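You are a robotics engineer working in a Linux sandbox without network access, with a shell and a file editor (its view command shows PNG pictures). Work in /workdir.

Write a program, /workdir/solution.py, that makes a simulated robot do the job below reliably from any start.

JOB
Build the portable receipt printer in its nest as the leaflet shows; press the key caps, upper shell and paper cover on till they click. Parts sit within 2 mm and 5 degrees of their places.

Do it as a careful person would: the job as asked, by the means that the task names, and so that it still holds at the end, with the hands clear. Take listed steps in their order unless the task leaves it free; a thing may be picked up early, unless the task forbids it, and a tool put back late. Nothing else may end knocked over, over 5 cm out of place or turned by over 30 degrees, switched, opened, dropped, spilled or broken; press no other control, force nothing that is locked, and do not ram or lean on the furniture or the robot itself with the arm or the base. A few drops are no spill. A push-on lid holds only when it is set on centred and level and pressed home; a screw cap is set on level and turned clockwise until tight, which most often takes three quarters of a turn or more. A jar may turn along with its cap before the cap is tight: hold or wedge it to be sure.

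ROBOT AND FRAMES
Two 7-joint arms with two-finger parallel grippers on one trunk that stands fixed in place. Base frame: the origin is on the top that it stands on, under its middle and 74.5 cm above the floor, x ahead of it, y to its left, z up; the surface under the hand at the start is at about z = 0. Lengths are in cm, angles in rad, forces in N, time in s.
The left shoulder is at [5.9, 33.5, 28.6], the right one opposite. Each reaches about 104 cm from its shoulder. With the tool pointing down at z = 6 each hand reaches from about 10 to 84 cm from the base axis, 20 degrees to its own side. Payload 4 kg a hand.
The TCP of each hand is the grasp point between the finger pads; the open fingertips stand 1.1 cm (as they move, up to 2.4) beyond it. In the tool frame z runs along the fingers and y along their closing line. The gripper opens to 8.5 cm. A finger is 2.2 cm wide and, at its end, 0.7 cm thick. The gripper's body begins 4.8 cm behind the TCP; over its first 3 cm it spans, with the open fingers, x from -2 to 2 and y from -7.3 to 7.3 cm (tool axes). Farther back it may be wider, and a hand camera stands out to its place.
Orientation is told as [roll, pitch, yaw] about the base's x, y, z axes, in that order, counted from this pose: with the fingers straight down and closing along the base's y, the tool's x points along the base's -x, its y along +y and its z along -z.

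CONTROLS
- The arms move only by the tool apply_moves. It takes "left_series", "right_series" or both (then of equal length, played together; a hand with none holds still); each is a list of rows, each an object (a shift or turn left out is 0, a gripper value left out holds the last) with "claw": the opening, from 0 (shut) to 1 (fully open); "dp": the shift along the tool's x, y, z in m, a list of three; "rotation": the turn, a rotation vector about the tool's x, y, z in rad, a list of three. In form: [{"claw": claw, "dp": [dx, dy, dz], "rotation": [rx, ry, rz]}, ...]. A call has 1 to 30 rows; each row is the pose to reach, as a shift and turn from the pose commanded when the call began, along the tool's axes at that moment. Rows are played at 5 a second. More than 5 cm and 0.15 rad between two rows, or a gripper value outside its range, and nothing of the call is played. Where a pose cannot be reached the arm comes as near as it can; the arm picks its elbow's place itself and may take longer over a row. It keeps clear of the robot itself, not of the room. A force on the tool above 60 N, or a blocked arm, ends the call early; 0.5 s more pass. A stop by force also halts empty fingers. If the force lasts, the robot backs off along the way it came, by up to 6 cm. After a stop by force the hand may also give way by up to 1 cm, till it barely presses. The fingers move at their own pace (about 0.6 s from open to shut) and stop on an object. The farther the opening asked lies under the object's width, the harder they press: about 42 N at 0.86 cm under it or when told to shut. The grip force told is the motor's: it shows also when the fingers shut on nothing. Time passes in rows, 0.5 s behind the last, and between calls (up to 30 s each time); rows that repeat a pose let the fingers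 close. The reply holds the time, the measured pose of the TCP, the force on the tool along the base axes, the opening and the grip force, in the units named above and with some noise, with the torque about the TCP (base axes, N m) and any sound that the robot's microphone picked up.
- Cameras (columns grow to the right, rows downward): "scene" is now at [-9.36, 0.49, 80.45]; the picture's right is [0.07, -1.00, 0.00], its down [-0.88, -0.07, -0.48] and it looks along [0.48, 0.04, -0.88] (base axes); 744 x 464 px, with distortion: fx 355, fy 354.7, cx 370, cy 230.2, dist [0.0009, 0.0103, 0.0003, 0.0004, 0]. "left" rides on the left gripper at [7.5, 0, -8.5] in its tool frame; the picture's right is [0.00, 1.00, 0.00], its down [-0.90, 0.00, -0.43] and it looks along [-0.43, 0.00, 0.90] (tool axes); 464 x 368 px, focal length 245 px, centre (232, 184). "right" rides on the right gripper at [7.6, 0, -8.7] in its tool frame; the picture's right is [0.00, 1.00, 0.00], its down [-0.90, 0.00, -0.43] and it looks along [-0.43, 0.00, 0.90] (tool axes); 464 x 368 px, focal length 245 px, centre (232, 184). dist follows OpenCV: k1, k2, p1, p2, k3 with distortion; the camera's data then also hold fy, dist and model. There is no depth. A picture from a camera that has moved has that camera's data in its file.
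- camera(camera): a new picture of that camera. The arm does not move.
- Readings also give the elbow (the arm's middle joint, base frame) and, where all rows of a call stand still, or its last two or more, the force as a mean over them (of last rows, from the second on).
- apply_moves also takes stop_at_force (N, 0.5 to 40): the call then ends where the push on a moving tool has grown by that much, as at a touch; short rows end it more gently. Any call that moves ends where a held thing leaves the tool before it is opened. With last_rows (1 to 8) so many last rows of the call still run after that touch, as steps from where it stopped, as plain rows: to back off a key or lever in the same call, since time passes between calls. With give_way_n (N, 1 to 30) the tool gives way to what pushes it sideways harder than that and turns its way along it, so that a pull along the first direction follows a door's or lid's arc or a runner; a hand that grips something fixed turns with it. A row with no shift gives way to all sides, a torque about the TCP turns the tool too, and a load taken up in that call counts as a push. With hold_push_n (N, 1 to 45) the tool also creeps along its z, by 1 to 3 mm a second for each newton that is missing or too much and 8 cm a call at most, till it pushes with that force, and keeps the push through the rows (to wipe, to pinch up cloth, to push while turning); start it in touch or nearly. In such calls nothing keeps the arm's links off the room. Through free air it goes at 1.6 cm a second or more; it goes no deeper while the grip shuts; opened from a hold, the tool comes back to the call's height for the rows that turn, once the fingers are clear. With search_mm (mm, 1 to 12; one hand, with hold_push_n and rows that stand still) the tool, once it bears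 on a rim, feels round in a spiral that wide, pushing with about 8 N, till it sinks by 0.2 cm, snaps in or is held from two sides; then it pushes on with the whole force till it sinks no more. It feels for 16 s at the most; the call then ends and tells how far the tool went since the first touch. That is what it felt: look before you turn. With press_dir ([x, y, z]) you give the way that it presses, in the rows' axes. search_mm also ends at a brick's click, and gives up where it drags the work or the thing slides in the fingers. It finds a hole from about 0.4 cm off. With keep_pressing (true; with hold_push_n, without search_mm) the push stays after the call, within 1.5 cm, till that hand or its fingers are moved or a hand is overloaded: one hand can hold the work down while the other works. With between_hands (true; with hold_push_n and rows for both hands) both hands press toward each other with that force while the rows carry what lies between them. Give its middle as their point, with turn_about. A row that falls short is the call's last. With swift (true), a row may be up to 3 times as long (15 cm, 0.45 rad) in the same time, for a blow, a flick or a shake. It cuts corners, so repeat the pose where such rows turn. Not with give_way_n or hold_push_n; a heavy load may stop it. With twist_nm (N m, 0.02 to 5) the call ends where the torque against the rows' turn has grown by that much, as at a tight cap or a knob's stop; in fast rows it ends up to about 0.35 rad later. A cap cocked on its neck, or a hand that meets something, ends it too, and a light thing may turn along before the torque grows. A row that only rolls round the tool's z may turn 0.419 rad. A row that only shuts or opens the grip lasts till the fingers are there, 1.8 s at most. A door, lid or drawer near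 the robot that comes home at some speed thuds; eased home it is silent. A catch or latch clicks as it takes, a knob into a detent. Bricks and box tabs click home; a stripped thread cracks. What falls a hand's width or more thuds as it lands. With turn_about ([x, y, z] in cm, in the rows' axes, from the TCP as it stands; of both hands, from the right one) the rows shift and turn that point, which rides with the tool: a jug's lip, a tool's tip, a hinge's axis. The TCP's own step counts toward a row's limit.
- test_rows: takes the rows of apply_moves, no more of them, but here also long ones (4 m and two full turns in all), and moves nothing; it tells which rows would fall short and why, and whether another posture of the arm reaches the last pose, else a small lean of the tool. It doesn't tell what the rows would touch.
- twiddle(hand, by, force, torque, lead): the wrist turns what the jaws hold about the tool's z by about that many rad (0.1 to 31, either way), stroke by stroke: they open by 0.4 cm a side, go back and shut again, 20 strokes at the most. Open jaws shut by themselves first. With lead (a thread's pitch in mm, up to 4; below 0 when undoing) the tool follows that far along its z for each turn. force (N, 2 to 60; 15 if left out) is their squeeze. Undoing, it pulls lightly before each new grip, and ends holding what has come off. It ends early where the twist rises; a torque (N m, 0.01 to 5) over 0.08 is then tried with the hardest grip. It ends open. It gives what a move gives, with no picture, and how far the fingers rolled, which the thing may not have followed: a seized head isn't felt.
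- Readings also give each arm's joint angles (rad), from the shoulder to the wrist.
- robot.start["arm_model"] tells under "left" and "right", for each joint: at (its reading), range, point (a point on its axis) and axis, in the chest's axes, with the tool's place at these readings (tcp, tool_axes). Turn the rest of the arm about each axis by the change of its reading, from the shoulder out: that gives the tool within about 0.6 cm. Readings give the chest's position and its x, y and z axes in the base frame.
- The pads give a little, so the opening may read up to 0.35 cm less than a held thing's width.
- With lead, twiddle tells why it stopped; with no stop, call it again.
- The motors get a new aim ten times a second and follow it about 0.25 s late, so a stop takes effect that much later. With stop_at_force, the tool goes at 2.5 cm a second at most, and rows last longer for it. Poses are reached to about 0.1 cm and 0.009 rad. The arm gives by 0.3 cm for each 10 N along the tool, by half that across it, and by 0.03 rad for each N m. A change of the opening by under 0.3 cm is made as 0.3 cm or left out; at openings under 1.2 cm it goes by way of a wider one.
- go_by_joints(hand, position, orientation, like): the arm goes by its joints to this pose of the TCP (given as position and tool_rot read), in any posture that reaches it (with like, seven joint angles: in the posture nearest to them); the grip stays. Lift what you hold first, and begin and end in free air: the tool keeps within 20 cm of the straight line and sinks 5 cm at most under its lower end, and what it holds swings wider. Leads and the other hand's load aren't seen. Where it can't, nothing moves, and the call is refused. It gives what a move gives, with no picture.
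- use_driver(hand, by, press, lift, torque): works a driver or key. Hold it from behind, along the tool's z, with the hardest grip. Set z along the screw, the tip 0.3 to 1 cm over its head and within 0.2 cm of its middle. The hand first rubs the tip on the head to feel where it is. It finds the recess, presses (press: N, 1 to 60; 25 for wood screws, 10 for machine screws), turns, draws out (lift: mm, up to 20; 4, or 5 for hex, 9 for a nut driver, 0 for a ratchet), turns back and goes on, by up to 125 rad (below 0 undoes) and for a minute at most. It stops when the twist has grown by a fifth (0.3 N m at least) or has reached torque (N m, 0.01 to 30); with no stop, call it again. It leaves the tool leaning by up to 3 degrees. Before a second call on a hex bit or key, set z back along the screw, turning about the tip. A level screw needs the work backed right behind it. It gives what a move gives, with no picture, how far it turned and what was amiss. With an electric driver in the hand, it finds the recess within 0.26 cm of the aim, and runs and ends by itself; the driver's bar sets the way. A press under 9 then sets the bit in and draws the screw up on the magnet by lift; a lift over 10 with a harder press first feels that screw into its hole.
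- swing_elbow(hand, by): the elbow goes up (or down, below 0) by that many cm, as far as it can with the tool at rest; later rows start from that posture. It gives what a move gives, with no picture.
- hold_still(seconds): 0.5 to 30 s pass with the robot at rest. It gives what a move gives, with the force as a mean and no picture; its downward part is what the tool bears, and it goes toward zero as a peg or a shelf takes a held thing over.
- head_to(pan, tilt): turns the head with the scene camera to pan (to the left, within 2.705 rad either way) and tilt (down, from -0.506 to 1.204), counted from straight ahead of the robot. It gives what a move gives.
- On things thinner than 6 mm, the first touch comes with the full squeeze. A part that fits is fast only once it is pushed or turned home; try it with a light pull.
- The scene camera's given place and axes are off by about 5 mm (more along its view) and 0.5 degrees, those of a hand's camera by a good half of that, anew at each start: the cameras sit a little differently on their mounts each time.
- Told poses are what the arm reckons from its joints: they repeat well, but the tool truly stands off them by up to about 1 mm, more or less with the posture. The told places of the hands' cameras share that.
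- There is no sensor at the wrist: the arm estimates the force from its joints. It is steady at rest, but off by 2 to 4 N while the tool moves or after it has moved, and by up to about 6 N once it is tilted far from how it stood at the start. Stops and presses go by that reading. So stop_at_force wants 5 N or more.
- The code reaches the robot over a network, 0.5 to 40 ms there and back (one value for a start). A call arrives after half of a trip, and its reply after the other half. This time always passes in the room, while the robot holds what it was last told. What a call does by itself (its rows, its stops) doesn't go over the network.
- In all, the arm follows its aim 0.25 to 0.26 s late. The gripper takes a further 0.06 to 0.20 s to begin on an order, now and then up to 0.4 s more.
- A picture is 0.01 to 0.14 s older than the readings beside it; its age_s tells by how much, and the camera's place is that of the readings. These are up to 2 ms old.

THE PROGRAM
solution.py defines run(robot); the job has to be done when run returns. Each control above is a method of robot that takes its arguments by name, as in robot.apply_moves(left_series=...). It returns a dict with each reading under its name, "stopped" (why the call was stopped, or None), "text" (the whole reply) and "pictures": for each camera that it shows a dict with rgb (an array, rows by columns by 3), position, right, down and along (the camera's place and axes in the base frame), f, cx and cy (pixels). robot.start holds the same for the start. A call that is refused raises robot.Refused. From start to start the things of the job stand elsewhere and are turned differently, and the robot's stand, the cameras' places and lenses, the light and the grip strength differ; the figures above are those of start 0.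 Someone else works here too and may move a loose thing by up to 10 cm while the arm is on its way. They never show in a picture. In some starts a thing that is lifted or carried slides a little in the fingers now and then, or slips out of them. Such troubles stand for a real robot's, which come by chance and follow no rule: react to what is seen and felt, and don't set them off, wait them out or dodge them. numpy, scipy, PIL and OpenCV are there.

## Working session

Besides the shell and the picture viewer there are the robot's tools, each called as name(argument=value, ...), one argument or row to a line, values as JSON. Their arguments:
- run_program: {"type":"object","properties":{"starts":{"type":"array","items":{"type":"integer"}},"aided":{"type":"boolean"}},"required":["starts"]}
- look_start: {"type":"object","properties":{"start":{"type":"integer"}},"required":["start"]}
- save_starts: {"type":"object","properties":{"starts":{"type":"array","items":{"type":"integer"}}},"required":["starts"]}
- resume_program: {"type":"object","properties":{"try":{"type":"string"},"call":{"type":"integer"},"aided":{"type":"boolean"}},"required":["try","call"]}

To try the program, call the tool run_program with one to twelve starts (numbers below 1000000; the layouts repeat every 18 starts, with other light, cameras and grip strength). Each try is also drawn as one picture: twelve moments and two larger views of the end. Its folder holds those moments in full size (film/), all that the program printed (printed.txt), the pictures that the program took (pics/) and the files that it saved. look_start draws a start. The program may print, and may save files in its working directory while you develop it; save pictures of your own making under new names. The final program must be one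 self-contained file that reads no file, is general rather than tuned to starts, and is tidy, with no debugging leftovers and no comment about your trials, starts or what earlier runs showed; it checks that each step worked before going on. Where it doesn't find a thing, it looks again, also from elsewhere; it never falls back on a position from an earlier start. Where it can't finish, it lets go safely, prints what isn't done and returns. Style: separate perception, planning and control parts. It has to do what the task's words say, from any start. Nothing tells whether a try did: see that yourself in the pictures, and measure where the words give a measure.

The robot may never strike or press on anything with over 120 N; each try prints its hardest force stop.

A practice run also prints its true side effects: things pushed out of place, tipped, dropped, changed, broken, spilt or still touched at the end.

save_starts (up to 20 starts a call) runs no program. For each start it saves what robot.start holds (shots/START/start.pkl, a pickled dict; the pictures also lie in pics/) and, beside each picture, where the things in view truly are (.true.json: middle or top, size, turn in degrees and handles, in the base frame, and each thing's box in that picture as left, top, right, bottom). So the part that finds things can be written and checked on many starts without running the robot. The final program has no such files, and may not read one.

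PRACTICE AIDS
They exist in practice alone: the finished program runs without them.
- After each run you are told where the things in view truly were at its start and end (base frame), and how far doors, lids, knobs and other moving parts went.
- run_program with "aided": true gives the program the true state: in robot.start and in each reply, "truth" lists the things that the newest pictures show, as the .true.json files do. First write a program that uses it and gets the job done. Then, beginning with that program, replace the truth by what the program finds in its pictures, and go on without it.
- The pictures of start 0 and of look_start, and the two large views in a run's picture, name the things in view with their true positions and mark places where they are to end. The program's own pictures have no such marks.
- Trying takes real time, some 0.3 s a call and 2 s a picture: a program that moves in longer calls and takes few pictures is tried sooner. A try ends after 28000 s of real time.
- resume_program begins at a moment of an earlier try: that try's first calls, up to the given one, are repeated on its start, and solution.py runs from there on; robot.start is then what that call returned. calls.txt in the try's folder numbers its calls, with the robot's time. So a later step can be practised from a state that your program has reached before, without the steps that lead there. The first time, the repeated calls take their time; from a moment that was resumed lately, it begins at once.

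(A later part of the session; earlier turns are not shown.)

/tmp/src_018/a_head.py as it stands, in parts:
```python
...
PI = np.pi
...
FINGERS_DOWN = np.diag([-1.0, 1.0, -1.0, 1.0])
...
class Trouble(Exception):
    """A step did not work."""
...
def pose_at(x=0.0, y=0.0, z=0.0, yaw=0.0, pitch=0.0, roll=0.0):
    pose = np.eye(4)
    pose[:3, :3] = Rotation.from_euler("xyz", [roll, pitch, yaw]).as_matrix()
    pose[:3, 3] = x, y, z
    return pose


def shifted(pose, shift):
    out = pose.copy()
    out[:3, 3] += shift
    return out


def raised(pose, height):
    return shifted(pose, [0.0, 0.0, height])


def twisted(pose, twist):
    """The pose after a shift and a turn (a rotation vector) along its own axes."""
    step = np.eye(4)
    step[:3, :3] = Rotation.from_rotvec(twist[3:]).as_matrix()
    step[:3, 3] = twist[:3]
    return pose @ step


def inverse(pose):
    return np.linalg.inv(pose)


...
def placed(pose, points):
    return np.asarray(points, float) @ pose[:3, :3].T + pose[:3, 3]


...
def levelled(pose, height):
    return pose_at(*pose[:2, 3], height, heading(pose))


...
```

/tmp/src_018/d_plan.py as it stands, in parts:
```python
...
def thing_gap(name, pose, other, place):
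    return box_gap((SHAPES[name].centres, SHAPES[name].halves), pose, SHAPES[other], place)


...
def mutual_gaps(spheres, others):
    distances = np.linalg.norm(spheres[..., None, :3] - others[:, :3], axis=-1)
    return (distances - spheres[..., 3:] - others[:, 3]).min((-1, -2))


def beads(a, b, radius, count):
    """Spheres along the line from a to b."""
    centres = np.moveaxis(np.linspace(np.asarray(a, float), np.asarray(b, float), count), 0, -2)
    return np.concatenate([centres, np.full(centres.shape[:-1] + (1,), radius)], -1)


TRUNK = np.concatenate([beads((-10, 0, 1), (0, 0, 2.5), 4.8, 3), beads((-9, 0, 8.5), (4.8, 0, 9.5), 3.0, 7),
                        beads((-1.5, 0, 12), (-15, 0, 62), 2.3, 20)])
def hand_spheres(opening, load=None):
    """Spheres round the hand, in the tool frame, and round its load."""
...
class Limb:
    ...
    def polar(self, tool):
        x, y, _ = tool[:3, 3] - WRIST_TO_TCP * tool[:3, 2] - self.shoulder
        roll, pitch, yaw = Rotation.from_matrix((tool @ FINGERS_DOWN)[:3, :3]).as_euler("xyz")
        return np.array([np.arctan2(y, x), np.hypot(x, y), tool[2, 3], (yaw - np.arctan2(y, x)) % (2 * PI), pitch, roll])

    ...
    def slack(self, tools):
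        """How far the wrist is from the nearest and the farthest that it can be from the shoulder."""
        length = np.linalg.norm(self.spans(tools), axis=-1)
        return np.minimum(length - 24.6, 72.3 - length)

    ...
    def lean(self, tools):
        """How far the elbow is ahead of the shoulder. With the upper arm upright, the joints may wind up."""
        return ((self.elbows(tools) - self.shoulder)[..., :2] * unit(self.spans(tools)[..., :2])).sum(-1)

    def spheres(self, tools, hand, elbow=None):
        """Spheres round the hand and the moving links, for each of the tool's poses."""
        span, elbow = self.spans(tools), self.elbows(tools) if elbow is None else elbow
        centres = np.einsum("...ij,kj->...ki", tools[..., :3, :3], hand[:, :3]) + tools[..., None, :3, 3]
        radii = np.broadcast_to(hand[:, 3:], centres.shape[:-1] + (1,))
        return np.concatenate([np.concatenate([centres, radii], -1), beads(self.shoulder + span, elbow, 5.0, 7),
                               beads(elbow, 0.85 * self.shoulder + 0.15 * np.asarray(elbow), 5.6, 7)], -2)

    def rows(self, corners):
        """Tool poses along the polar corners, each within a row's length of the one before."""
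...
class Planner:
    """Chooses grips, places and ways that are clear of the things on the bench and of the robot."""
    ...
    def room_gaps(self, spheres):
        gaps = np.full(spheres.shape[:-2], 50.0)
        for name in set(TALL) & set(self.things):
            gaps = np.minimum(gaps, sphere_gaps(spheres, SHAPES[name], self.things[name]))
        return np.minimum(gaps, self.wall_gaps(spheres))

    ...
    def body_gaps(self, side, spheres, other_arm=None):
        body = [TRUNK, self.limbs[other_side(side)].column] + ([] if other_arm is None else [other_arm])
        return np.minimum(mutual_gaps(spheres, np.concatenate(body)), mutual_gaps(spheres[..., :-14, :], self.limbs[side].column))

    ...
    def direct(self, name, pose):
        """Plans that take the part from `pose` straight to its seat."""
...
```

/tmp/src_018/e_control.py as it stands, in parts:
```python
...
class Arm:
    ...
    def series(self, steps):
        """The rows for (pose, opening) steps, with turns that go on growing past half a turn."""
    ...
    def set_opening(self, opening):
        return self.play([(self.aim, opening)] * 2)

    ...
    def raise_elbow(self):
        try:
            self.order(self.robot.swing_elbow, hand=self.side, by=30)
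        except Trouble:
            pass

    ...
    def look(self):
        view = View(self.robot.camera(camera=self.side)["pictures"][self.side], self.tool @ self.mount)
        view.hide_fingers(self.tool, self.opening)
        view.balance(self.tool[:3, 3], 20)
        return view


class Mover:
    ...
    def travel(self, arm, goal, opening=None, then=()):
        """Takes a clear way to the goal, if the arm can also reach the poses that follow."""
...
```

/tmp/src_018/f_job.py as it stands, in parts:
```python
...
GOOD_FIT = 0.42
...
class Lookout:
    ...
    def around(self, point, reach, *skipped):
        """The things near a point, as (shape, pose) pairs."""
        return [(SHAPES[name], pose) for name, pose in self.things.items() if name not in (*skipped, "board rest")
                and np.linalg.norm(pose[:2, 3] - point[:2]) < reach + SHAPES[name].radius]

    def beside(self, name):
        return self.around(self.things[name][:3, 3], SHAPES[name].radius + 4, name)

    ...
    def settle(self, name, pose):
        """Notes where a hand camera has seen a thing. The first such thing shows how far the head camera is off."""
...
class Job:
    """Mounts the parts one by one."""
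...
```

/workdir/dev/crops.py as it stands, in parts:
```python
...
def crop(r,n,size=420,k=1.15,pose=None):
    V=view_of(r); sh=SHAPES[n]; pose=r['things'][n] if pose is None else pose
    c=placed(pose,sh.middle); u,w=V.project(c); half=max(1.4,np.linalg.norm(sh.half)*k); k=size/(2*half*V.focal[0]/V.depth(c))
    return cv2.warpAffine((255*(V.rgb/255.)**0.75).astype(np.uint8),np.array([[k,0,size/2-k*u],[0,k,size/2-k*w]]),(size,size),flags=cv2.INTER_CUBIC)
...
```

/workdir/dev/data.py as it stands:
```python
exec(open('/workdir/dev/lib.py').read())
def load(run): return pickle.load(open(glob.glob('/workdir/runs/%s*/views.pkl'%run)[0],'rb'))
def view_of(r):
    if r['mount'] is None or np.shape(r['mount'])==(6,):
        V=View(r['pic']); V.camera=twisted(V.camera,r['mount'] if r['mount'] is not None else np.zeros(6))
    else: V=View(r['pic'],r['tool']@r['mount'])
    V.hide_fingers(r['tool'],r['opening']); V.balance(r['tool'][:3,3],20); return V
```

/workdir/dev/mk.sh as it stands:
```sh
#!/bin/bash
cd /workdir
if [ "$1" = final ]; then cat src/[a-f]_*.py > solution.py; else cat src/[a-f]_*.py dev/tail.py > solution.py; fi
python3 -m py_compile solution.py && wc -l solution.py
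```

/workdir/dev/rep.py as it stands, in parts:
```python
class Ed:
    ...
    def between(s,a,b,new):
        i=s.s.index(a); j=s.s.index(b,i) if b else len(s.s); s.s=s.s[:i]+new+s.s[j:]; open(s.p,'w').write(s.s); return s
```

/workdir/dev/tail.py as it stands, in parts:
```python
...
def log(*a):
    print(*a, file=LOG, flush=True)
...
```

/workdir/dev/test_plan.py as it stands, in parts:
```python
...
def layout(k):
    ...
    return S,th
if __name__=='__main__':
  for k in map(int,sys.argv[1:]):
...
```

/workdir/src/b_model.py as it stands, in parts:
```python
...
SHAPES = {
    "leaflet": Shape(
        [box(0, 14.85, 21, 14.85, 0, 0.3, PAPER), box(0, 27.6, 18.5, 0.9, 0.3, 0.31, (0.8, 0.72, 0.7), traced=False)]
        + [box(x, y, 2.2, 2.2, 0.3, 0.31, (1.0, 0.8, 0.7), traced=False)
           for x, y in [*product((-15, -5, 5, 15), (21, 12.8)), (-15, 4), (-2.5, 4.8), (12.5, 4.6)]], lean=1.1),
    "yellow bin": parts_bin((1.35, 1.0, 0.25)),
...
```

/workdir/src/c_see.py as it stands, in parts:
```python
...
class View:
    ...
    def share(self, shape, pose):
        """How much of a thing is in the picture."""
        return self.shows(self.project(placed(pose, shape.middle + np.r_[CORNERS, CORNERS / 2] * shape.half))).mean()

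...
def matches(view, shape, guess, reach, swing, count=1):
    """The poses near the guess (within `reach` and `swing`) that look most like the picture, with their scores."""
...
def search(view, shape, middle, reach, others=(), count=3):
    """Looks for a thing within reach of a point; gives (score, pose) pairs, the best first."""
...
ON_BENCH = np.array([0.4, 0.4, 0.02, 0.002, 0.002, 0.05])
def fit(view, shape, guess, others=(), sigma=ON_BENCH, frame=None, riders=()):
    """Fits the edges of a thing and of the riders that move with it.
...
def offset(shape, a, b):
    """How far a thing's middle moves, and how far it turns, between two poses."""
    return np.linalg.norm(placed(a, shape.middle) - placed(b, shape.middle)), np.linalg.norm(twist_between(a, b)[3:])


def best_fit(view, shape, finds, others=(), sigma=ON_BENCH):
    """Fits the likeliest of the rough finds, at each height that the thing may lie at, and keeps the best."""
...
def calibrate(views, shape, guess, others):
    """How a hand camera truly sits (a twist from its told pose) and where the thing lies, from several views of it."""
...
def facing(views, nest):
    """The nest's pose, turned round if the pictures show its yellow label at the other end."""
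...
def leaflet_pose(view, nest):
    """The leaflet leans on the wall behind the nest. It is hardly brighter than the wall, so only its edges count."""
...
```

```bash
cd /workdir; cat > /tmp/e2.py <<'E'
exec(open('/workdir/dev/rep.py').read())
e=Ed('c_see.py')
e('''        finds[0] = finds[0][0], fit(view, shape, finds[0][1], others, 2 * ON_BENCH).pose
''','''        pose = fit(view, shape, finds[0][1], others, 2 * ON_BENCH).pose
        finds[0] = finds[0][0], facing([view], pose) if name == "nest" else pose
''')
e('''def calibrate(views, shape, guess, others):
    """How a hand camera truly sits (a twist from its told pose) and where the thing lies, from several views of it."""
''','''def calibrate(views, shape, guess, swing, others):
    """How a hand camera truly sits (a twist from its told pose) and where the thing lies, from several views of it."""
''')
e('matches(views[0], shape, guess, 2.5, PI, 3)','matches(views[0], shape, guess, 2.5, swing, 3)')
e=Ed('f_job.py')
e('''            twist, found = calibrate(views, SHAPES[name], self.things[name], self.beside(name))
            if found.quality > 0.55:
                arm.mount = twisted(arm.mount, twist)
                self.settle(name, found.pose)
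''','''            twist, found = calibrate(views, SHAPES[name], self.things[name], 0.3 if name == "nest" else PI, self.beside(name))
            if found.quality > 0.55:
                arm.mount = twisted(arm.mount, twist)
                self.settle(name, found.pose)
                if name == "nest" and facing(views, found.pose) is not found.pose:
                    self.things["nest"] = facing(views, found.pose)
                    self.things["leaflet"] = leaflet_pose(self.overview, self.things["nest"])
''')
e.between('    def spot(self','    def refresh','''    def may_lie(self, name, pose):
        """Whether there is room for a thing at a pose. The leaflet's pictures and its lower edge can look like parts."""
        x, y, _ = placed(inverse(levelled(self.things["leaflet"], 0)), pose[:3, 3])
        return ((abs(x) > 22 or not -1.5 < y < 25)
                and all(thing_gap(name, pose, other, self.things[other]) > -0.35 for other in self.sure - {name} if other in self.things))

    def spot(self, view, name, point, reach=12.0):
        """Looks in a picture for a loose thing near a point, and notes its pose if it is there."""
        shape, others = SHAPES[name], self.around(point, reach + 4, name)
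        fits = [best_fit(view, shape, search(view, shape, point, reach, others), others)]
        if name in self.things:
            fits.append(best_fit(view, shape, [(1.0, self.things[name])], others))
        if name in self.sure and name in self.things:
            fits += [found for found in [fit(view, shape, self.things[name], others)] if offset(shape, self.things[name], found.pose)[0] < 0.4]
        fits = [found for found in fits if found.quality > CLEAR_FIT and found.count > 9
                and view.share(shape, found.pose) > 0.45 and self.may_lie(name, found.pose)]
        if fits:
            self.settle(name, max(fits, key=lambda found: found.quality).pose)
        return bool(fits)

''')
e('GOOD_FIT = 0.42\n','GOOD_FIT, CLEAR_FIT = 0.42, 0.5\n')
e('''        if found.quality < GOOD_FIT:
            return None
''','''        if found.quality < GOOD_FIT:
            return False if found.quality < 0.25 and found.count > 60 and not shape.clear else None
''')
e('''        still = best_fit(arm.look(), SHAPES[name], [(1.0, before)], self.lookout.beside(name))
''','''        still = fit(arm.look(), SHAPES[name], before, self.lookout.beside(name))
''')
e('''            raise Trouble(f"the {name} has moved")
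''','''            self.failed_picks.append(plan.pick)
            raise Trouble(f"the {name} has moved")
''')
e('0.35 if seat.press or seat.clicks else 0.2','0.35 if seat.press or seat.clicks else 0.28')
e('''            raise Trouble(f"the {name} did not stay in its place")
''','''            self.lookout.sure.discard(name)
            raise Trouble(f"the {name} did not stay in its place")
''')
E
python3 /tmp/e2.py; grep -n "sure" src/f_job.py | head -40
```

```text
20:        self.sure = set()           # the things that a hand camera has seen where they are thought to be
38:        """Whether there is free bench top around a point. The top is sure to reach between the things seen on it."""
66:        """Finds the nest and the room, measures how the hand cameras sit, and has a close look at each part."""
79:            if name not in self.sure:
107:        if not self.sure and name in self.things:
112:        self.sure.add(name)
121:                and all(thing_gap(name, pose, other, self.things[other]) > -0.35 for other in self.sure - {name} if other in self.things))
129:        if name in self.sure and name in self.things:
143:            if name not in self.sure or fit(view, shape, pose, self.beside(name)).quality < GOOD_FIT:
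144:                if not self.spot(view, name, pose[:3, 3], 12.0 if name in self.sure else 4.0):
145:                    self.sure.discard(name)
174:        self.sure.discard(name)
199:        """Measures the nest together with all that is in it. The body, a (shape, pose) pair, may hide some of that."""
207:    def measure_host(self, view, host, body):
273:        if name not in self.lookout.sure and not self.lookout.find(name):
287:        """Brings the fingers close over the part and makes sure how it lies. Gives the plan for it."""
338:            self.lookout.sure.discard(name)
388:        """Brings the part over its host and measures both; gives the tool's pose that seats the part."""
397:        self.lookout.measure_host(view, shape.seat.host, (shape, arm.tool @ arm.load.pose))
447:            self.lookout.sure.discard(name)
```

```bash
cd /workdir; cat > dev/p_probe.py <<'E'
def probe_run(self):
    rng=np.random.default_rng(1); R=self.arms['right']; L=self.arms['left']; out=[]
    for a in (L,R): a.raise_elbow()
    self.mover.travel(L, L.limb.tools(np.array([1.2,36,22,PI,0,0]))[0])
    self.mover.travel(R, R.limb.tools(np.array([0.5,42,22,PI,0,0]))[0])
    for opening in (8.5,3.0):
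        R.set_opening(opening); hand=hand_spheres(opening); n=0
        while n<230:
            kind=('column','trunk','own')[rng.choice(3,p=(0.45,0.45,0.1))]
            c={'column':np.array([5.9,33.5]),'trunk':np.array([rng.uniform(-10,2),0]),'own':np.array([5.9,-33.5])}[kind]
            ang=rng.uniform(-PI,PI); u=np.array([np.cos(ang),np.sin(ang)])
            tilt=rng.choice([0,0,0.25,0.5]) if kind!='own' else rng.choice([0.5,0.7]); yaw=rng.uniform(-PI,PI); z=rng.choice([3.,3.,7.,10.])
            Rm=pose_at(yaw=yaw,pitch=tilt*rng.choice([-1,1]))@FINGERS_DOWN
            tools=np.array([shifted(Rm,[*(c+u*d),z]) for d in np.arange(19,3,-1.)])
            sph=R.limb.spheres(tools,hand); g=self.planner.body_gaps('right',sph,L.spheres)
            ok=(R.limb.slack(tools)>0.5)&(R.limb.lean(tools)>3)
            k=int(np.argmax(g<3)) if (g<3).any() else -1
            if k<1 or not ok[max(k-1,0):k+6].all(): continue
            tools=tools[k-1:k+10]; pol=R.limb.polar(tools[0])
            if not 0.3<pol[3]<2*PI-0.3 or abs(pol[0])>2.9: continue
            ways=list(islice(self.planner.ways('right',R.polar,pol,hand,9,L.spheres),1))
            if not ways: continue
            way=ways[0][::-1][::len(ways[0])//18+1][::-1]
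            steps=[(t,None) for t in (*way,*tools[1:])]
            ser=R.series(steps)
            if len(ser['right_series'])<len(steps): continue
            try: rep=self.spy.r.test_rows(**ser)
            except self.spy.Refused as e: continue
            out.append(dict(kind=kind,opening=opening,tools=np.array([s[0] for s in steps]),nway=len(way),text=rep['text'],other=L.spheres)); n+=1
    pickle.dump(out,open('probe.pkl','wb'))
Job.run=probe_run
E
echo "PATCH='/workdir/dev/p_probe.py'; CAP=5000" > dev/cfg.py; bash dev/mk.sh
```

```text
1916 solution.py
```

run_program(
  starts=[1],
  aided=true,
)

```text
start 1: the program ran to its end; ended at 293 s after 469 calls; force stops 0; side effects: none; picture: runs/021_start1/film.png
truly, at the start (base frame, cm): grey lower shell middle [26.1, 28.8, 1.4], turned 129.0 degrees; blue battery pack middle [26.1, 48.3, 1.0], turned 12.0 degrees; charging jack middle [19.1, 7.5, 0.6], turned -90.0 degrees; yellow-labelled printer module middle [53.4, 38.2, 1.6], turned 156.0 degrees; green control board middle [43.4, 21.0, 1.9], turned -80.0 degrees; display module middle [44.0, 10.8, 0.6], turned -108.0 degrees; white paper roll middle [29.7, -24.7, 1.5], turned -10.0 degrees; green key cap middle [18.6, 17.1, 0.6], turned 8.0 degrees; red key cap middle [24.4, -12.0, 0.6], turned 125.0 degrees; orange upper shell middle [39.9, -2.9, 1.3], turned -83.0 degrees; smoked paper cover middle [19.5, 0.3, 0.6], turned -113.0 degrees; roll cradle middle [31.8, -16.0, 0.6], turned -90.0 degrees; leaflet middle [62.9, 10.1, 13.3], turned -91.0 degrees; black parts bin middle [65.8, -39.0, 3.8], turned -90.0 degrees; yellow parts bin middle [65.8, 63.0, 3.8], turned -90.0 degrees
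truly, at the end (base frame, cm): grey lower shell middle [26.1, 28.8, 1.4], turned 129.0 degrees; blue battery pack middle [26.1, 48.3, 1.0], turned 12.0 degrees; charging jack middle [19.1, 7.5, 0.6], turned -90.0 degrees; yellow-labelled printer module middle [53.4, 38.2, 1.6], turned 156.0 degrees; green control board middle [43.4, 21.0, 1.9], turned -80.0 degrees; display module middle [44.0, 10.8, 0.6], turned -108.0 degrees; white paper roll middle [29.7, -24.7, 1.5], turned -10.0 degrees; green key cap middle [18.6, 17.1, 0.6], turned 8.0 degrees; red key cap middle [24.4, -12.0, 0.6], turned 125.0 degrees; orange upper shell middle [39.9, -2.9, 1.3], turned -83.0 degrees; smoked paper cover middle [19.5, 0.3, 0.6], turned -113.0 degrees; roll cradle middle [31.8, -16.0, 0.6], turned -90.0 degrees; leaflet middle [62.9, 10.1, 13.3], turned -91.0 degrees; black parts bin middle [65.8, -39.0, 3.8], turned -90.0 degrees
```

```bash
cd /workdir; cat > /tmp/pr.py <<'E'
exec(open('/workdir/dev/test_plan.py').read().split("if __name__")[0])
import re,collections
D=pickle.load(open('/workdir/runs/021_start1/probe.pkl','rb'))
for d in D[:400:57]: print(d['kind'],d['nway'],len(d['tools']),d['text'][:600].replace('\n',' | '))
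print(collections.Counter((d['kind'],re.sub(r'[\d.]+','',(re.findall(r'\(row \d+: ([^;]*)',d['text']) or ['ok'])[0])) for d in D))
E
python3 /tmp/pr.py
```

```text
trunk 9 19 right hand would fall short: row 17, 18, 19 (row 17: the arm would meet the robot's body; short by 0.4 cm and 0.0 rad; no clear posture reaches the last pose from here; it does with the tool turned by [-0.262, -0.052, 0.0] rad about the base axes)
column 12 22 right hand would fall short: row 17, 18, 19, 20, 21, 22 (row 17: the arm would meet the robot's body; short by 1.0 cm and 0.0 rad; no clear posture reaches the last pose from here)
column 15 25 right hand would fall short: row 21, 22, 23, 24, 25 (row 21: the arm would meet the other arm; short by 1.1 cm and 0.0 rad; no clear posture reaches the last pose from here)
own 13 23 right hand would fall short: row 17, 18, 19, 20, 21, 22, 23 (row 17: the arm would meet the robot's body; short by 0.7 cm and 0.0 rad; no clear posture reaches the last pose from here)
column 13 23 right hand would fall short: row 16, 17, 18, 19, 20, 21, 22, 23 (row 16: the arm would meet the robot's body; short by 0.4 cm and 0.0 rad; no clear posture reaches the last pose from here)
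column 13 23 right hand would fall short: row 19, 20, 21, 22, 23 (row 19: the arm would meet the robot's body; short by 1.3 cm and 0.0 rad; no clear posture reaches the last pose from here; it does with the tool turned by [0.105, 0.506, 0.0] rad about the base axes)
trunk 12 22 right hand would fall short: row 17, 18, 19, 20, 21, 22 (row 17: the arm would meet the robot's body; short by 1.0 cm and 0.0 rad; no clear posture reaches the last pose from here)
trunk 15 23 right hand would fall short: row 19, 20, 21, 22, 23 (row 19: the arm would meet the robot's body; short by 0.4 cm and 0.0 rad; no clear posture reaches the last pose from here)
Counter({('column', "the arm would meet the robot's body"): 212, ('trunk', "the arm would meet the robot's body"): 155, ('column', 'the arm would meet the other arm'): 76, ('trunk', 'ok'): 11, ('own', "the arm would meet the robot's body"): 5, ('own', 'ok'): 1})
```

```bash
cd /workdir; cat > /tmp/pr.py <<'E'
exec(open('/workdir/dev/test_plan.py').read().split("if __name__")[0])
import re,collections
D=pickle.load(open('/workdir/runs/021_start1/probe.pkl','rb'))
S,th=layout(1); P=Planner(S,th); Rl=P.limbs['right']
B=[]
for d in D:
    m=re.search(r'\(row (\d+): the arm would meet the (\S+).*?short by ([\d.]+) cm and ([\d.]+)',d['text'])
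    if not m: continue
    k=int(m[1])-1; t=d['tools'][k]; hand=hand_spheres(d['opening']); s=Rl.spheres(t,hand)
    body=np.concatenate([TRUNK,P.limbs['left'].column,Rl.column if d['kind']=='own' else np.zeros((0,4))])
    G=np.linalg.norm(s[:,None,:3]-body[:,:3],axis=-1)-s[:,3:]-body[:,3]
    if d['kind']=='own': G[-14:]=9
    i,j=np.unravel_index(G.argmin(),G.shape)
    B.append(dict(d,t=t,k=k,short=float(m[3]),rot=float(m[4]),what=m[2],g=G.min(),i=i,j=j,inway=k<d['nway'],go=mutual_gaps(s,d['other'])))
pickle.dump(B,open('/tmp/B.pkl','wb'))
print('in way',sum(b['inway'] for b in B), 'nTrunk',len(TRUNK))
T=collections.defaultdict(list)
for b in B:
    if not b['inway']: T[(b['kind'],b['i'],'base' if b['j']<3 else 'bar' if b['j']<10 else 'mast' if b['j']<30 else 'ball' if b['j'] in(39,49) else 'col')].append(b['g']+min(b['short'],1.0))
for k in sorted(T): print(k,len(T[k]),np.percentile(T[k],[0,25,50,75,100]).round(1))
print([(b['kind'],b['what'],round(b['g'],1),b['i'],b['j'],b['short']) for b in B if b['inway']][:30])
E
python3 /tmp/pr.py
```

```text
in way 0 nTrunk 30
('column', np.int64(0), 'col') 27 [0.2 0.7 0.9 1.  1.6]
('column', np.int64(1), 'ball') 14 [-0.5 -0.1  0.1  0.6  0.9]
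('column', np.int64(2), 'ball') 11 [-0.6 -0.   0.2  0.9  1.2]
('column', np.int64(3), 'col') 25 [-1.1 -0.8 -0.5 -0.3  0.1]
('column', np.int64(4), 'col') 3 [-0.1  0.4  0.9  1.1  1.3]
('column', np.int64(5), 'col') 27 [-0.2  0.1  0.2  0.5  0.8]
('column', np.int64(6), 'col') 59 [-0.3  0.2  0.5  0.7  1.2]
('column', np.int64(7), 'ball') 5 [-1.1 -0.7 -0.5 -0.4 -0.4]
('column', np.int64(7), 'col') 24 [-1.1 -0.5 -0.2 -0.   0.3]
('column', np.int64(8), 'col') 8 [-0.4  0.1  0.3  0.5  1.2]
('column', np.int64(9), 'col') 24 [-0.6 -0.   0.3  0.6  0.9]
('column', np.int64(10), 'col') 32 [-0.8  0.   0.2  0.4  0.8]
('column', np.int64(11), 'ball') 5 [-0.9 -0.9 -0.4 -0.3 -0.3]
('column', np.int64(11), 'col') 22 [-1.2 -0.8 -0.4 -0.1  0.6]
('column', np.int64(12), 'ball') 2 [0.3 0.6 0.9 1.2 1.5]
('own', np.int64(4), 'col') 1 [0.4 0.4 0.4 0.4 0.4]
('own', np.int64(8), 'col') 4 [-0.3  0.2  0.5  0.6  0.7]
('trunk', np.int64(0), 'bar') 3 [-2.2 -1.8 -1.5 -0.3  1. ]
('trunk', np.int64(0), 'mast') 4 [-0.6 -0.5 -0.5 -0.5 -0.3]
('trunk', np.int64(1), 'mast') 1 [-0.1 -0.1 -0.1 -0.1 -0.1]
('trunk', np.int64(3), 'bar') 6 [-1.5 -1.4 -1.  -0.5  0.2]
('trunk', np.int64(3), 'mast') 11 [-2.3 -1.1 -0.8 -0.5 -0.4]
('trunk', np.int64(4), 'bar') 7 [-3.1 -1.9 -1.  -0.5  0.4]
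('trunk', np.int64(4), 'base') 4 [-3.1 -2.4 -2.  -1.4  0.2]
('trunk', np.int64(5), 'bar') 11 [-3.9 -3.  -2.3 -1.6  0.2]
('trunk', np.int64(5), 'base') 2 [-0.8 -0.7 -0.7 -0.7 -0.6]
('trunk', np.int64(5), 'mast') 3 [-0.7 -0.5 -0.4 -0.4 -0.3]
('trunk', np.int64(6), 'bar') 30 [-4.4 -3.  -1.3 -0.5  0.3]
('trunk', np.int64(6), 'mast') 5 [-0.9 -0.8 -0.7 -0.2  0.1]
('trunk', np.int64(7), 'mast') 10 [-1.9 -1.6 -1.4 -1.2  0. ]
('trunk', np.int64(8), 'bar') 10 [-3.  -2.3 -1.4 -0.7  0.3]
('trunk', np.int64(9), 'bar') 13 [-4.3 -2.3 -1.4 -0.6 -0.1]
('trunk', np.int64(9), 'base') 6 [-1.5 -1.2 -1.  -0.8 -0.3]
('trunk', np.int64(9), 'mast') 1 [-0.6 -0.6 -0.6 -0.6 -0.6]
('trunk', np.int64(10), 'bar') 23 [-4.  -2.7 -1.5 -0.8  0.4]
('trunk', np.int64(10), 'mast') 3 [-1.3 -0.8 -0.3 -0.3 -0.3]
('trunk', np.int64(11), 'mast') 1 [-0.8 -0.8 -0.8 -0.8 -0.8]
('trunk', np.int64(12), 'mast') 1 [0.7 0.7 0.7 0.7 0.7]
[]
```

```bash
cd /workdir; cat > /tmp/pr2.py <<'E'
exec(open('/workdir/dev/test_plan.py').read().split("if __name__")[0])
from scipy.optimize import least_squares
B=pickle.load(open('/tmp/B.pkl','rb')); S,th=layout(1); P=Planner(S,th); Rl=P.limbs['right']
T=[b for b in B if b['kind']=='trunk']; sp=np.array([Rl.spheres(b['t'],hand_spheres(b['opening'])) for b in T]); sh=np.array([min(b['short'],1.0) for b in T])
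def body(p): return np.concatenate([beads((p[0],0,p[1]),(p[2],0,p[3]),p[4],8),beads((p[5],0,12),(p[6],0,62),p[7],30), beads((p[2],0,p[3]),(p[5],0,12),p[8],6)])
def res(p): return mutual_gaps(sp,body(p))+sh-0.3
p0=np.array([-1,1,0,2.5,4.8,-1.5,-15,2.3,3.]); print(np.percentile(res(p0),[0,10,50,90,100]).round(1))
r=least_squares(lambda p:np.r_[res(p),0.05*(p-p0)],p0,loss='soft_l1',f_scale=0.5); print(r.x.round(1),np.percentile(res(r.x),[0,10,50,90,100]).round(1))
e=res(r.x)
for k in np.argsort(e)[-6:]: print(e[k].round(1),T[k]['t'][:3,3].round(0),T[k]['t'][:3,2].round(2))
D=pickle.load(open('/workdir/runs/021_start1/probe.pkl','rb'))
for d in D:
    if 'fall short' not in d['text']: print(d['kind'],d['tools'][-1][:3,3].round(0),mutual_gaps(Rl.spheres(d['tools'][-1],hand_spheres(d['opening'])),body(r.x)).round(1),end='; ')
E
python3 /tmp/pr2.py; python3 - <<'E'
from PIL import Image
import glob
a=Image.open('/workdir/shots/7/pics/000_scene.png').crop((280,220,480,464)).resize((600,732),Image.LANCZOS)
b=Image.open('/workdir/shots/5/pics/000_scene.png').crop((300,220,500,464)).resize((600,732),Image.LANCZOS)
m=Image.new('RGB',(1200,732)); m.paste(a,(0,0)); m.paste(b,(600,0)); m.save('/tmp/m0.png')
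E
```

```text
[-2.6 -1.5 -0.6  0.6  0.9]
[ -1.    1.   -0.1   2.7   4.6  -0.7 -14.4   1.1   2. ] [-1.4 -0.7 -0.   1.   1.4]
1.2 [ 1. -2. 10.] [-0.22  0.11 -0.97]
1.2 [2. 7. 7.] [ 0.  0. -1.]
1.2 [ 3.  5. 10.] [ 0.  0. -1.]
1.3 [14.  8.  3.] [ 0.47  0.1  -0.88]
1.4 [ 4.  3. 10.] [ 0.  0. -1.]
1.4 [ 2. -3. 10.] [-0.15  0.2  -0.97]
trunk [ 6. -0.  7.] -0.5; trunk [ 4. -2. 10.] 1.3; trunk [ 6.  1. 10.] 0.9; trunk [9. 1. 7.] -0.3; trunk [ 6.  0. 10.] 2.1; trunk [ 6.  0. 10.] 0.9; trunk [ 7. -2.  7.] 0.1; trunk [6. 4. 7.] -0.9; trunk [9. 0. 7.] -0.1; trunk [-6.  6.  3.] -1.1; trunk [-8.  8.  7.] -1.6; own [ 10. -26.   3.] 3.6; 
```

View /tmp/m0.png

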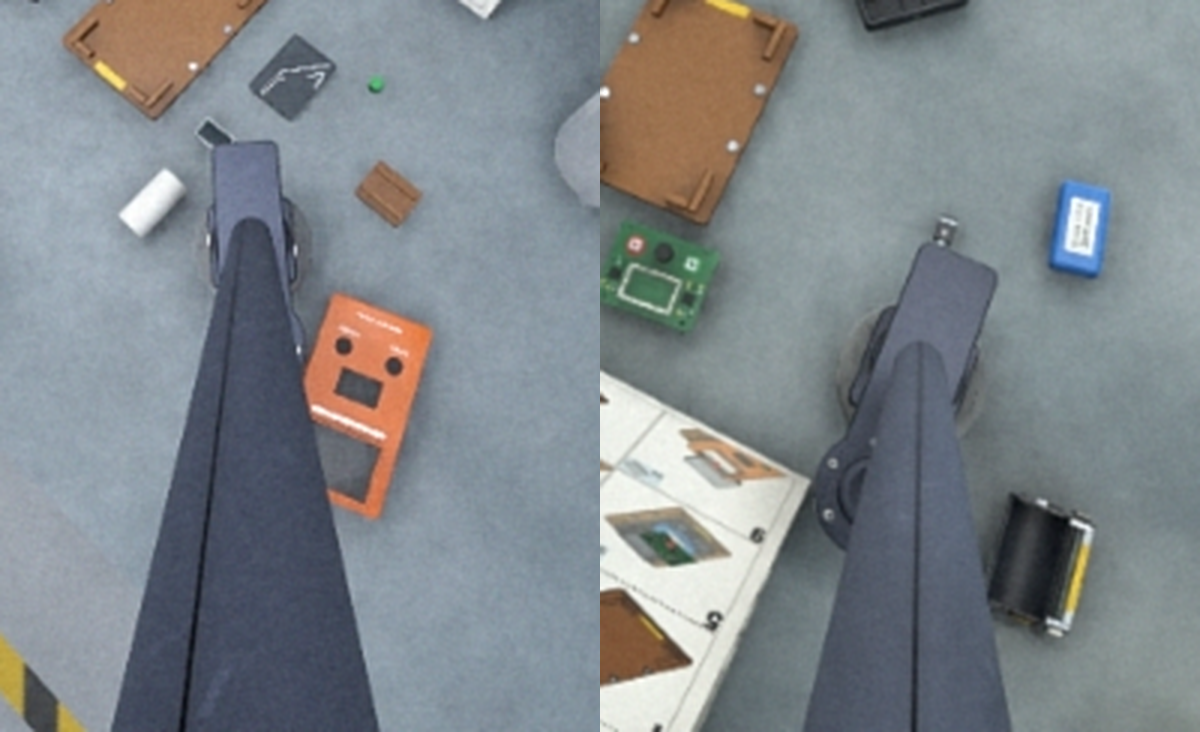

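View /workdir/runs/021_start1/film.png

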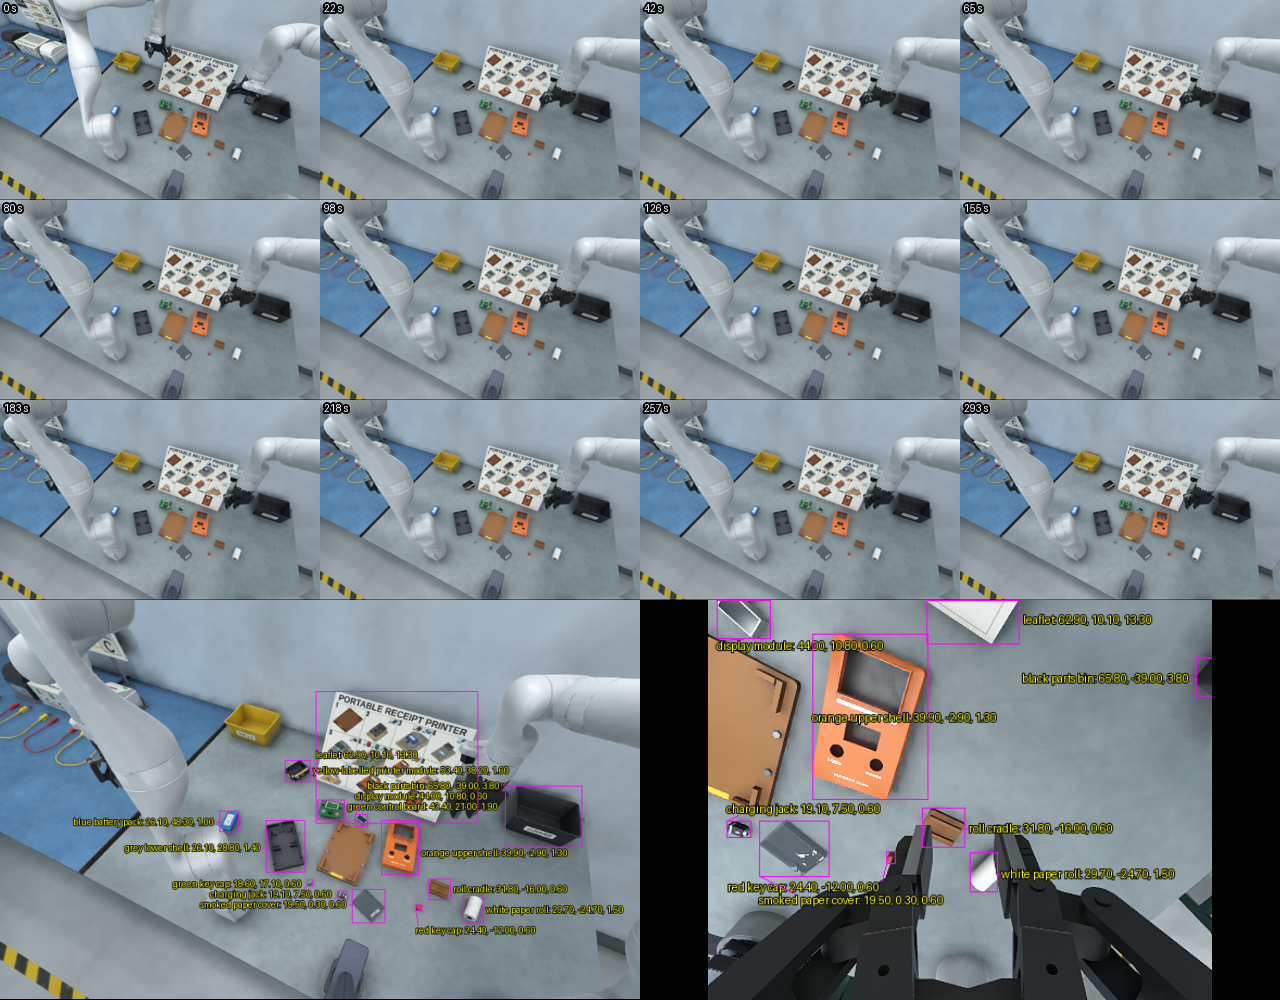

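```bash
cd /workdir; ls runs/018_start152/*.pkl | tr '\n' ' '; cat > /tmp/g.py <<'E'
exec(open('/workdir/dev/test_plan.py').read().split("if __name__")[0])
ST=pickle.load(open('/workdir/runs/018_start152/state_180.pkl','rb')); th=ST['things']; P=Planner(ST['start'],th)
n='green cap'; L=P.limbs['left']; R=P.limbs['right']
other=R.spheres(pose_at(17.6,-62.8,13,2.43)@FINGERS_DOWN,hand_spheres(8.5))
best={}
for p in sorted(P.direct(n,th[n]),key=first): best.setdefault((p.side,p.pick.tobytes()),p)
for p in list(best.values())[:14]:
    g=[P.body_gaps('left',L.spheres(raised(p.pick,h),hand_spheres(o)),other).round(1) for h,o in ((0,1.3),(0,8.5),(6.2,8.5))]
    print(p.side,'%.1f'%p.cost,'yaw %.2f'%L.polar(p.pick)[3],L.polar(p.pick)[0].round(2),g)
E
python3 /tmp/g.py; grep -n "^  \[1[789].\]" runs/018_start152/log.txt | cut -c1-150 | sed -n 5,14p
```

```text
runs/018_start152/state_105.pkl runs/018_start152/state_136.pkl runs/018_start152/state_151.pkl runs/018_start152/state_180.pkl runs/018_start152/state_345.pkl runs/018_start152/state_375.pkl runs/018_start152/state_420.pkl runs/018_start152/state_435.pkl runs/018_start152/state_56.pkl runs/018_start152/state_73.pkl runs/018_start152/state_90.pkl runs/018_start152/views.pkl left 3.3 yaw 0.84 -1.63 [np.float64(1.3), np.float64(1.3), np.float64(1.2)]
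left 3.3 yaw 1.23 -1.63 [np.float64(1.1), np.float64(0.7), np.float64(0.7)]
left 3.3 yaw 5.95 -1.63 [np.float64(1.3), np.float64(1.3), np.float64(1.2)]
left 3.4 yaw 0.45 -1.63 [np.float64(1.2), np.float64(1.2), np.float64(1.2)]
left 3.6 yaw 5.55 -1.63 [np.float64(0.7), np.float64(0.2), np.float64(0.0)]
left 4.5 yaw 1.63 -1.63 [np.float64(0.2), np.float64(-0.7), np.float64(-0.9)]
left 4.5 yaw 4.77 -1.63 [np.float64(0.2), np.float64(-0.7), np.float64(-0.9)]
318:  [175] picture right #39
323:  [176] 316.5 r n5  [25.35, 3.22, 7.45] yaw -1.57 F [2.0, 0.3, 0.8] o 1.27 j 1.0 0.6 -0.1 0.4  
324:  [177] 318.9 r n9 stop_=6 [25.33, 3.22, 6.49] yaw -1.57 F [0.2, -1.0, 1.6] o 1.27 j 1.0 0.6 -0.1 0.4 stopped in row 9 (right hand): FORCE 
325:  [178] 320.7 r n6 hold_=12 [25.36, 3.26, 6.33] yaw -1.57 F [-1.8, -2.2, 11.8] o 1.27 j 1.0 0.6 -0.1 0.4  heard: snap
327:  [179] 323.4 r n5  [25.34, 3.21, 8.84] yaw -1.57 F [0.1, -0.7, 0.1] o 8.53 j 1.0 0.5 -0.1 0.4  
328:  [180] picture right #40
336:  [182] 328.9 r n21  [17.42, -62.75, 13.34] yaw 2.43 F [0.3, -0.2, -0.4] o 8.53 j -0.7 0.3 0.7 0.8  
338:  [184] 332.1 r n2  [17.63, -62.78, 12.94] yaw 2.43 F [-1.1, 0.7, -1.0] o 8.53 j -0.7 0.3 0.6 0.8  
340:  [186] 335.1 r n2  [17.63, -62.79, 12.96] yaw 2.43 F [-1.1, 0.6, -1.0] o 8.53 j -0.7 0.3 0.6 0.8  
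342:  [188] 339.1 r n2  [17.63, -62.79, 12.96] yaw 2.43 F [-1.1, 0.7, -0.8] o 8.53 j -0.7 0.3 0.6 0.8  
```

```bash
cd /workdir; awk '/^  \[30[5-9]\]|^  \[31.\]|^  \[32[0-9]\]/' runs/018_start152/log.txt | cut -c1-170; grep "test left" runs/018_start152/log.txt | sed 's/.*(row [0-9]*: //' | cut -c1-50 | sort | uniq -c | sort -rn | head -5; grep -n "19[0-6]" runs/018_start152/calls.txt | head -8 | cut -c1-200
```

```text
  [305] test left hand would fall short: row 23, 24 (row 23: the arm would meet the other arm; short by 3.1 cm and 0.0 rad; no clear posture reaches the last pose from he
  [306] test left hand would fall short: row 21, 22, 23 (row 21: the arm would meet the other arm; short by 0.3 cm and 0.017 rad; no clear posture reaches the last pose f
  [307] test left hand would fall short: row 19, 24, 25, 26 (row 19: the arm would meet the robot's body; short by 0.8 cm and 0.035 rad; no clear posture reaches the last
  [309] 494.9 r n2  [17.64, -62.82, 13.08] yaw 2.44 F [-0.1, 0.2, -0.3] o 8.53 j -0.7 0.3 0.6 0.8  
  [310] test left hand would fall short: row 14, 16, 17 (row 14: the arm would meet the robot's body; short by 2.4 cm and 0.0 rad; no clear posture reaches the last pose 
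  [311] test left hand would fall short: row 20, 21 (row 20: the arm would meet the other arm; short by 3.0 cm and 0.0 rad; no clear posture reaches the last pose from he
  [312] test left hand would fall short: row 24, 26, 27 (row 24: the arm would meet the robot's body; short by 2.7 cm and 0.0 rad; no clear posture reaches the last pose 
  [313] test left hand would fall short: row 18, 19, 20, 26, 27 (row 18: the arm would meet the robot's body; short by 1.5 cm and 0.0 rad; no clear posture reaches the la
  [314] test left hand would fall short: row 25, 26 (row 25: the arm would meet the other arm; short by 6.2 cm and 0.07 rad; no clear posture reaches the last pose from h
  [316] 497.3 r n2  [17.63, -62.84, 12.95] yaw 2.44 F [-0.9, -0.7, 1.5] o 8.53 j -0.7 0.3 0.6 0.8  
  [318] 500.8 r n2  [17.64, -62.84, 12.96] yaw 2.44 F [-1.0, -0.8, 1.3] o 8.53 j -0.7 0.3 0.6 0.8  
  [320] 504.0 r n2  [17.63, -62.85, 12.95] yaw 2.44 F [1.1, 0.1, -1.4] o 8.53 j -0.7 0.3 0.6 0.9  
  [322] 507.3 r n2  [17.63, -62.85, 13.08] yaw 2.44 F [-0.7, 0.3, -1.2] o 8.53 j -0.7 0.3 0.6 0.9  
  [324] 514.6 l n30  [24.21, -3.11, 20.07] yaw -1.85 F [2.7, -0.5, 1.1] o 8.53 j 1.5 0.3 0.7 -1.9  
  [325] 517.3 l n11  [3.18, -21.23, 9.02] yaw -1.96 F [1.0, 0.1, 0.9] o 8.53 j 1.8 0.7 0.4 -2.2  
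  [326] picture left #41
  [328] 524.0 r n2  [17.63, -62.84, 13.07] yaw 2.44 F [0.0, 0.4, 0.5] o 8.53 j -0.7 0.3 0.6 0.9  
      9 the arm would meet the other arm; short by 3.1 cm 
      9 the arm would meet the other arm; short by 2.9 cm 
      6 the arm would meet the robot's body; short by 2.7 
      6 the arm would meet the robot's body; short by 2.4 
      6 the arm would meet the robot's body; short by 0.7 
103:103 191.4 s apply_moves
104:104 193.7 s apply_moves
105:105 193.7 s camera
106:106 194.6 s test_rows
190:190 342.5 s apply_moves
191:191 343.2 s test_rows
192:192 345.4 s test_rows
193:193 346.3 s apply_moves
```

```bash
cd /workdir; grep " l n" runs/018_start152/log.txt | awk -F'[][]' '$2<180' | tail -1 | cut -c1-120; cat >> /tmp/g.py <<'E'
start=L.polar(pose_at(17.6,63,13,-2.4)@FINGERS_DOWN); hand=hand_spheres(8.5)
import re
l=[x for x in open('/workdir/runs/018_start152/log.txt') if ' l n' in x and int(re.search(r'\[(\d+)\]',x)[1])<180][-1]
m=re.search(r'\[([-\d.]+), ([-\d.]+), ([-\d.]+)\] yaw (\S+)',l); start=L.polar(pose_at(*map(float,m.groups()))@FINGERS_DOWN); print(start)
p=list(best.values())[0]; goal=L.polar(raised(p.pick,6.2)); print(goal)
def margins(tools):
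    s=L.spheres(tools,hand); return np.array([L.slack(tools),L.lean(tools)-7,P.body_gaps('left',s,other)-3,P.room_gaps(s)-2])
print(margins(L.tools([start,goal])).round(1).T)
for lift in (0,11,20):
  for d in (None,36,48,58):
    ends=np.array([start,goal]); ends[:,2]=np.maximum(ends[:,2],9+lift); mid=ends.copy()
    if d: mid[:,1],mid[:,2]=d,ends[:,2].max()
    mid[:,3]=goal[3]
    t=L.rows([start,ends[0],mid[0],mid[1],ends[1],goal]); m=margins(t); print(lift,d,m.min(1).round(1),[t[k][:3,3].round(0) for k in m.argmin(1)[2:]])
E
python3 /tmp/g.py | tail -16
```

```text
  [121] 226.1 l n22  [-17.6, 54.83, 12.87] yaw -1.21 F [1.5, 0.4, -0.5] o 8.53 j -1.6 0.4 1.0 1.1  
[ 2.395 32.137 12.87   2.678  0.     0.   ]
[-1.626 54.932  9.046  0.841  0.     0.   ]
[[11.   5.8 18.  43.1]
 [16.2 22.5 -1.8 32.9]]
0 None [11.   5.8 -2.6 -5.6] [array([  7., -21.,   9.]), array([51., 18., 10.])]
0 36 [11.2  6.  -5.8 -0. ] [array([ 4., -4., 13.]), array([42., 28., 13.])]
0 48 [12.   6.6 -1.8 -5.3] [array([  3., -22.,   9.]), array([52., 20., 13.])]
0 58 [12.3  7.1 -5.8 -7. ] [array([ 12., -25.,  13.]), array([63., 43., 13.])]
11 None [13.2  0.1 -3.3 -4.5] [array([ 10., -21.,  20.]), array([51., 18., 20.])]
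11 36 [13.2  0.2 -4.   3.4] [array([ 4., -6., 20.]), array([41., 26., 20.])]
11 48 [13.2  0.5 -2.9 -5. ] [array([  3., -22.,  18.]), array([53., 23., 20.])]
11 58 [10.1  0.8 -6.8 -7. ] [array([  7., -25.,  20.]), array([63., 44., 20.])]
20 None [ 9.3 -4.5 -3.3 -1.7] [array([ 10., -21.,  29.]), array([52., 27., 29.])]
20 36 [ 9.9 -4.4 -2.9  7.3] [array([  3., -22.,  18.]), array([42., 31., 29.])]
20 48 [ 9.8 -4.  -2.9 -2.1] [array([  3., -22.,  18.]), array([53., 25., 29.])]
20 58 [ 6.3 -3.6 -6.2 -7. ] [array([  7., -25.,  29.]), array([63., 44., 29.])]
```

```bash
cd /workdir; cat runs/*/log.txt 2>/dev/null | grep " test " | sed 's/.*(row [0-9]*: //; s/[-0-9.]\+/N/g' | cut -c1-130 | sort | uniq -c | sort -rn | head -12; grep -rh "fall short" runs/*/printed.txt 2>/dev/null | sed 's/.*(row [0-9]*: //; s/[-0-9.]\+/N/g' | cut -c1-250 | sort | uniq -c | sort -rn | head; python3 - <<'E'
import pickle,re,collections
D=pickle.load(open('/workdir/runs/021_start1/probe.pkl','rb'))
for k,v in collections.Counter(re.sub(r'[-\d.]+','N',d['text'].partition('rad;')[2]) or d['text'][:100] for d in D).most_common(8): print(v,k)
E
```

```text
     56 the arm would meet the other arm; short by N cm and N rad; no clear posture reaches the last pose from here; it does with the tool
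     38 the arm would meet the robot's body; short by N cm and N rad; no clear posture reaches the last pose from here; it does with the t
     30 joint N, N at its end (N is at the shoulder); short by N cm and N rad; another posture of the arm reaches the last pose)
     27 joint N at its end (N is at the shoulder); short by N cm and N rad; another posture of the arm reaches the last pose)
      7 the arm would meet the robot's body; short by N cm and N rad; no clear posture reaches the last pose from here; it do
      6 the arm would meet the robot's body; short by N cm and N rad; no clear posture reaches the last pose from here; it does wit
      6 the arm would meet the other arm; short by N cm and N rad; no clear posture reaches the last pose from here; it does with the too
      6 joint N at its end (N is at the shoulder); short by N cm and N rad; no clear posture reaches the last pose 
      5 the arm would meet the robot's body; short by N cm and N rad; no clear posture reaches the last pose from here; i
      4 the arm would meet the robot's body; short by N cm and N rad; no clear posture reaches the last pose from here; it does
      4 the arm would meet the robot's body; short by N cm and N rad; no clear posture reaches the last pose from 
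      3 the arm would meet the robot's body; short by N cm and N rad; no clear posture reaches the last pose from here; it does with 
      1 joint N, N at its end (N is at the shoulder); short by N cm and N rad; another posture of the arm reaches the last pose)
      1 joint N at its end (N is at the shoulder); short by N cm and N rad; no clear posture reaches the last pose from here; it does with the tool turned by [N, N, N] rad about the base axes)
370  no clear posture reaches the last pose from here)
77  no clear posture reaches the last pose from here; it does with the tool turned by [N, N, N] rad about the base axes)
12 every row is in reach
1  another posture of the arm reaches the last pose)
```

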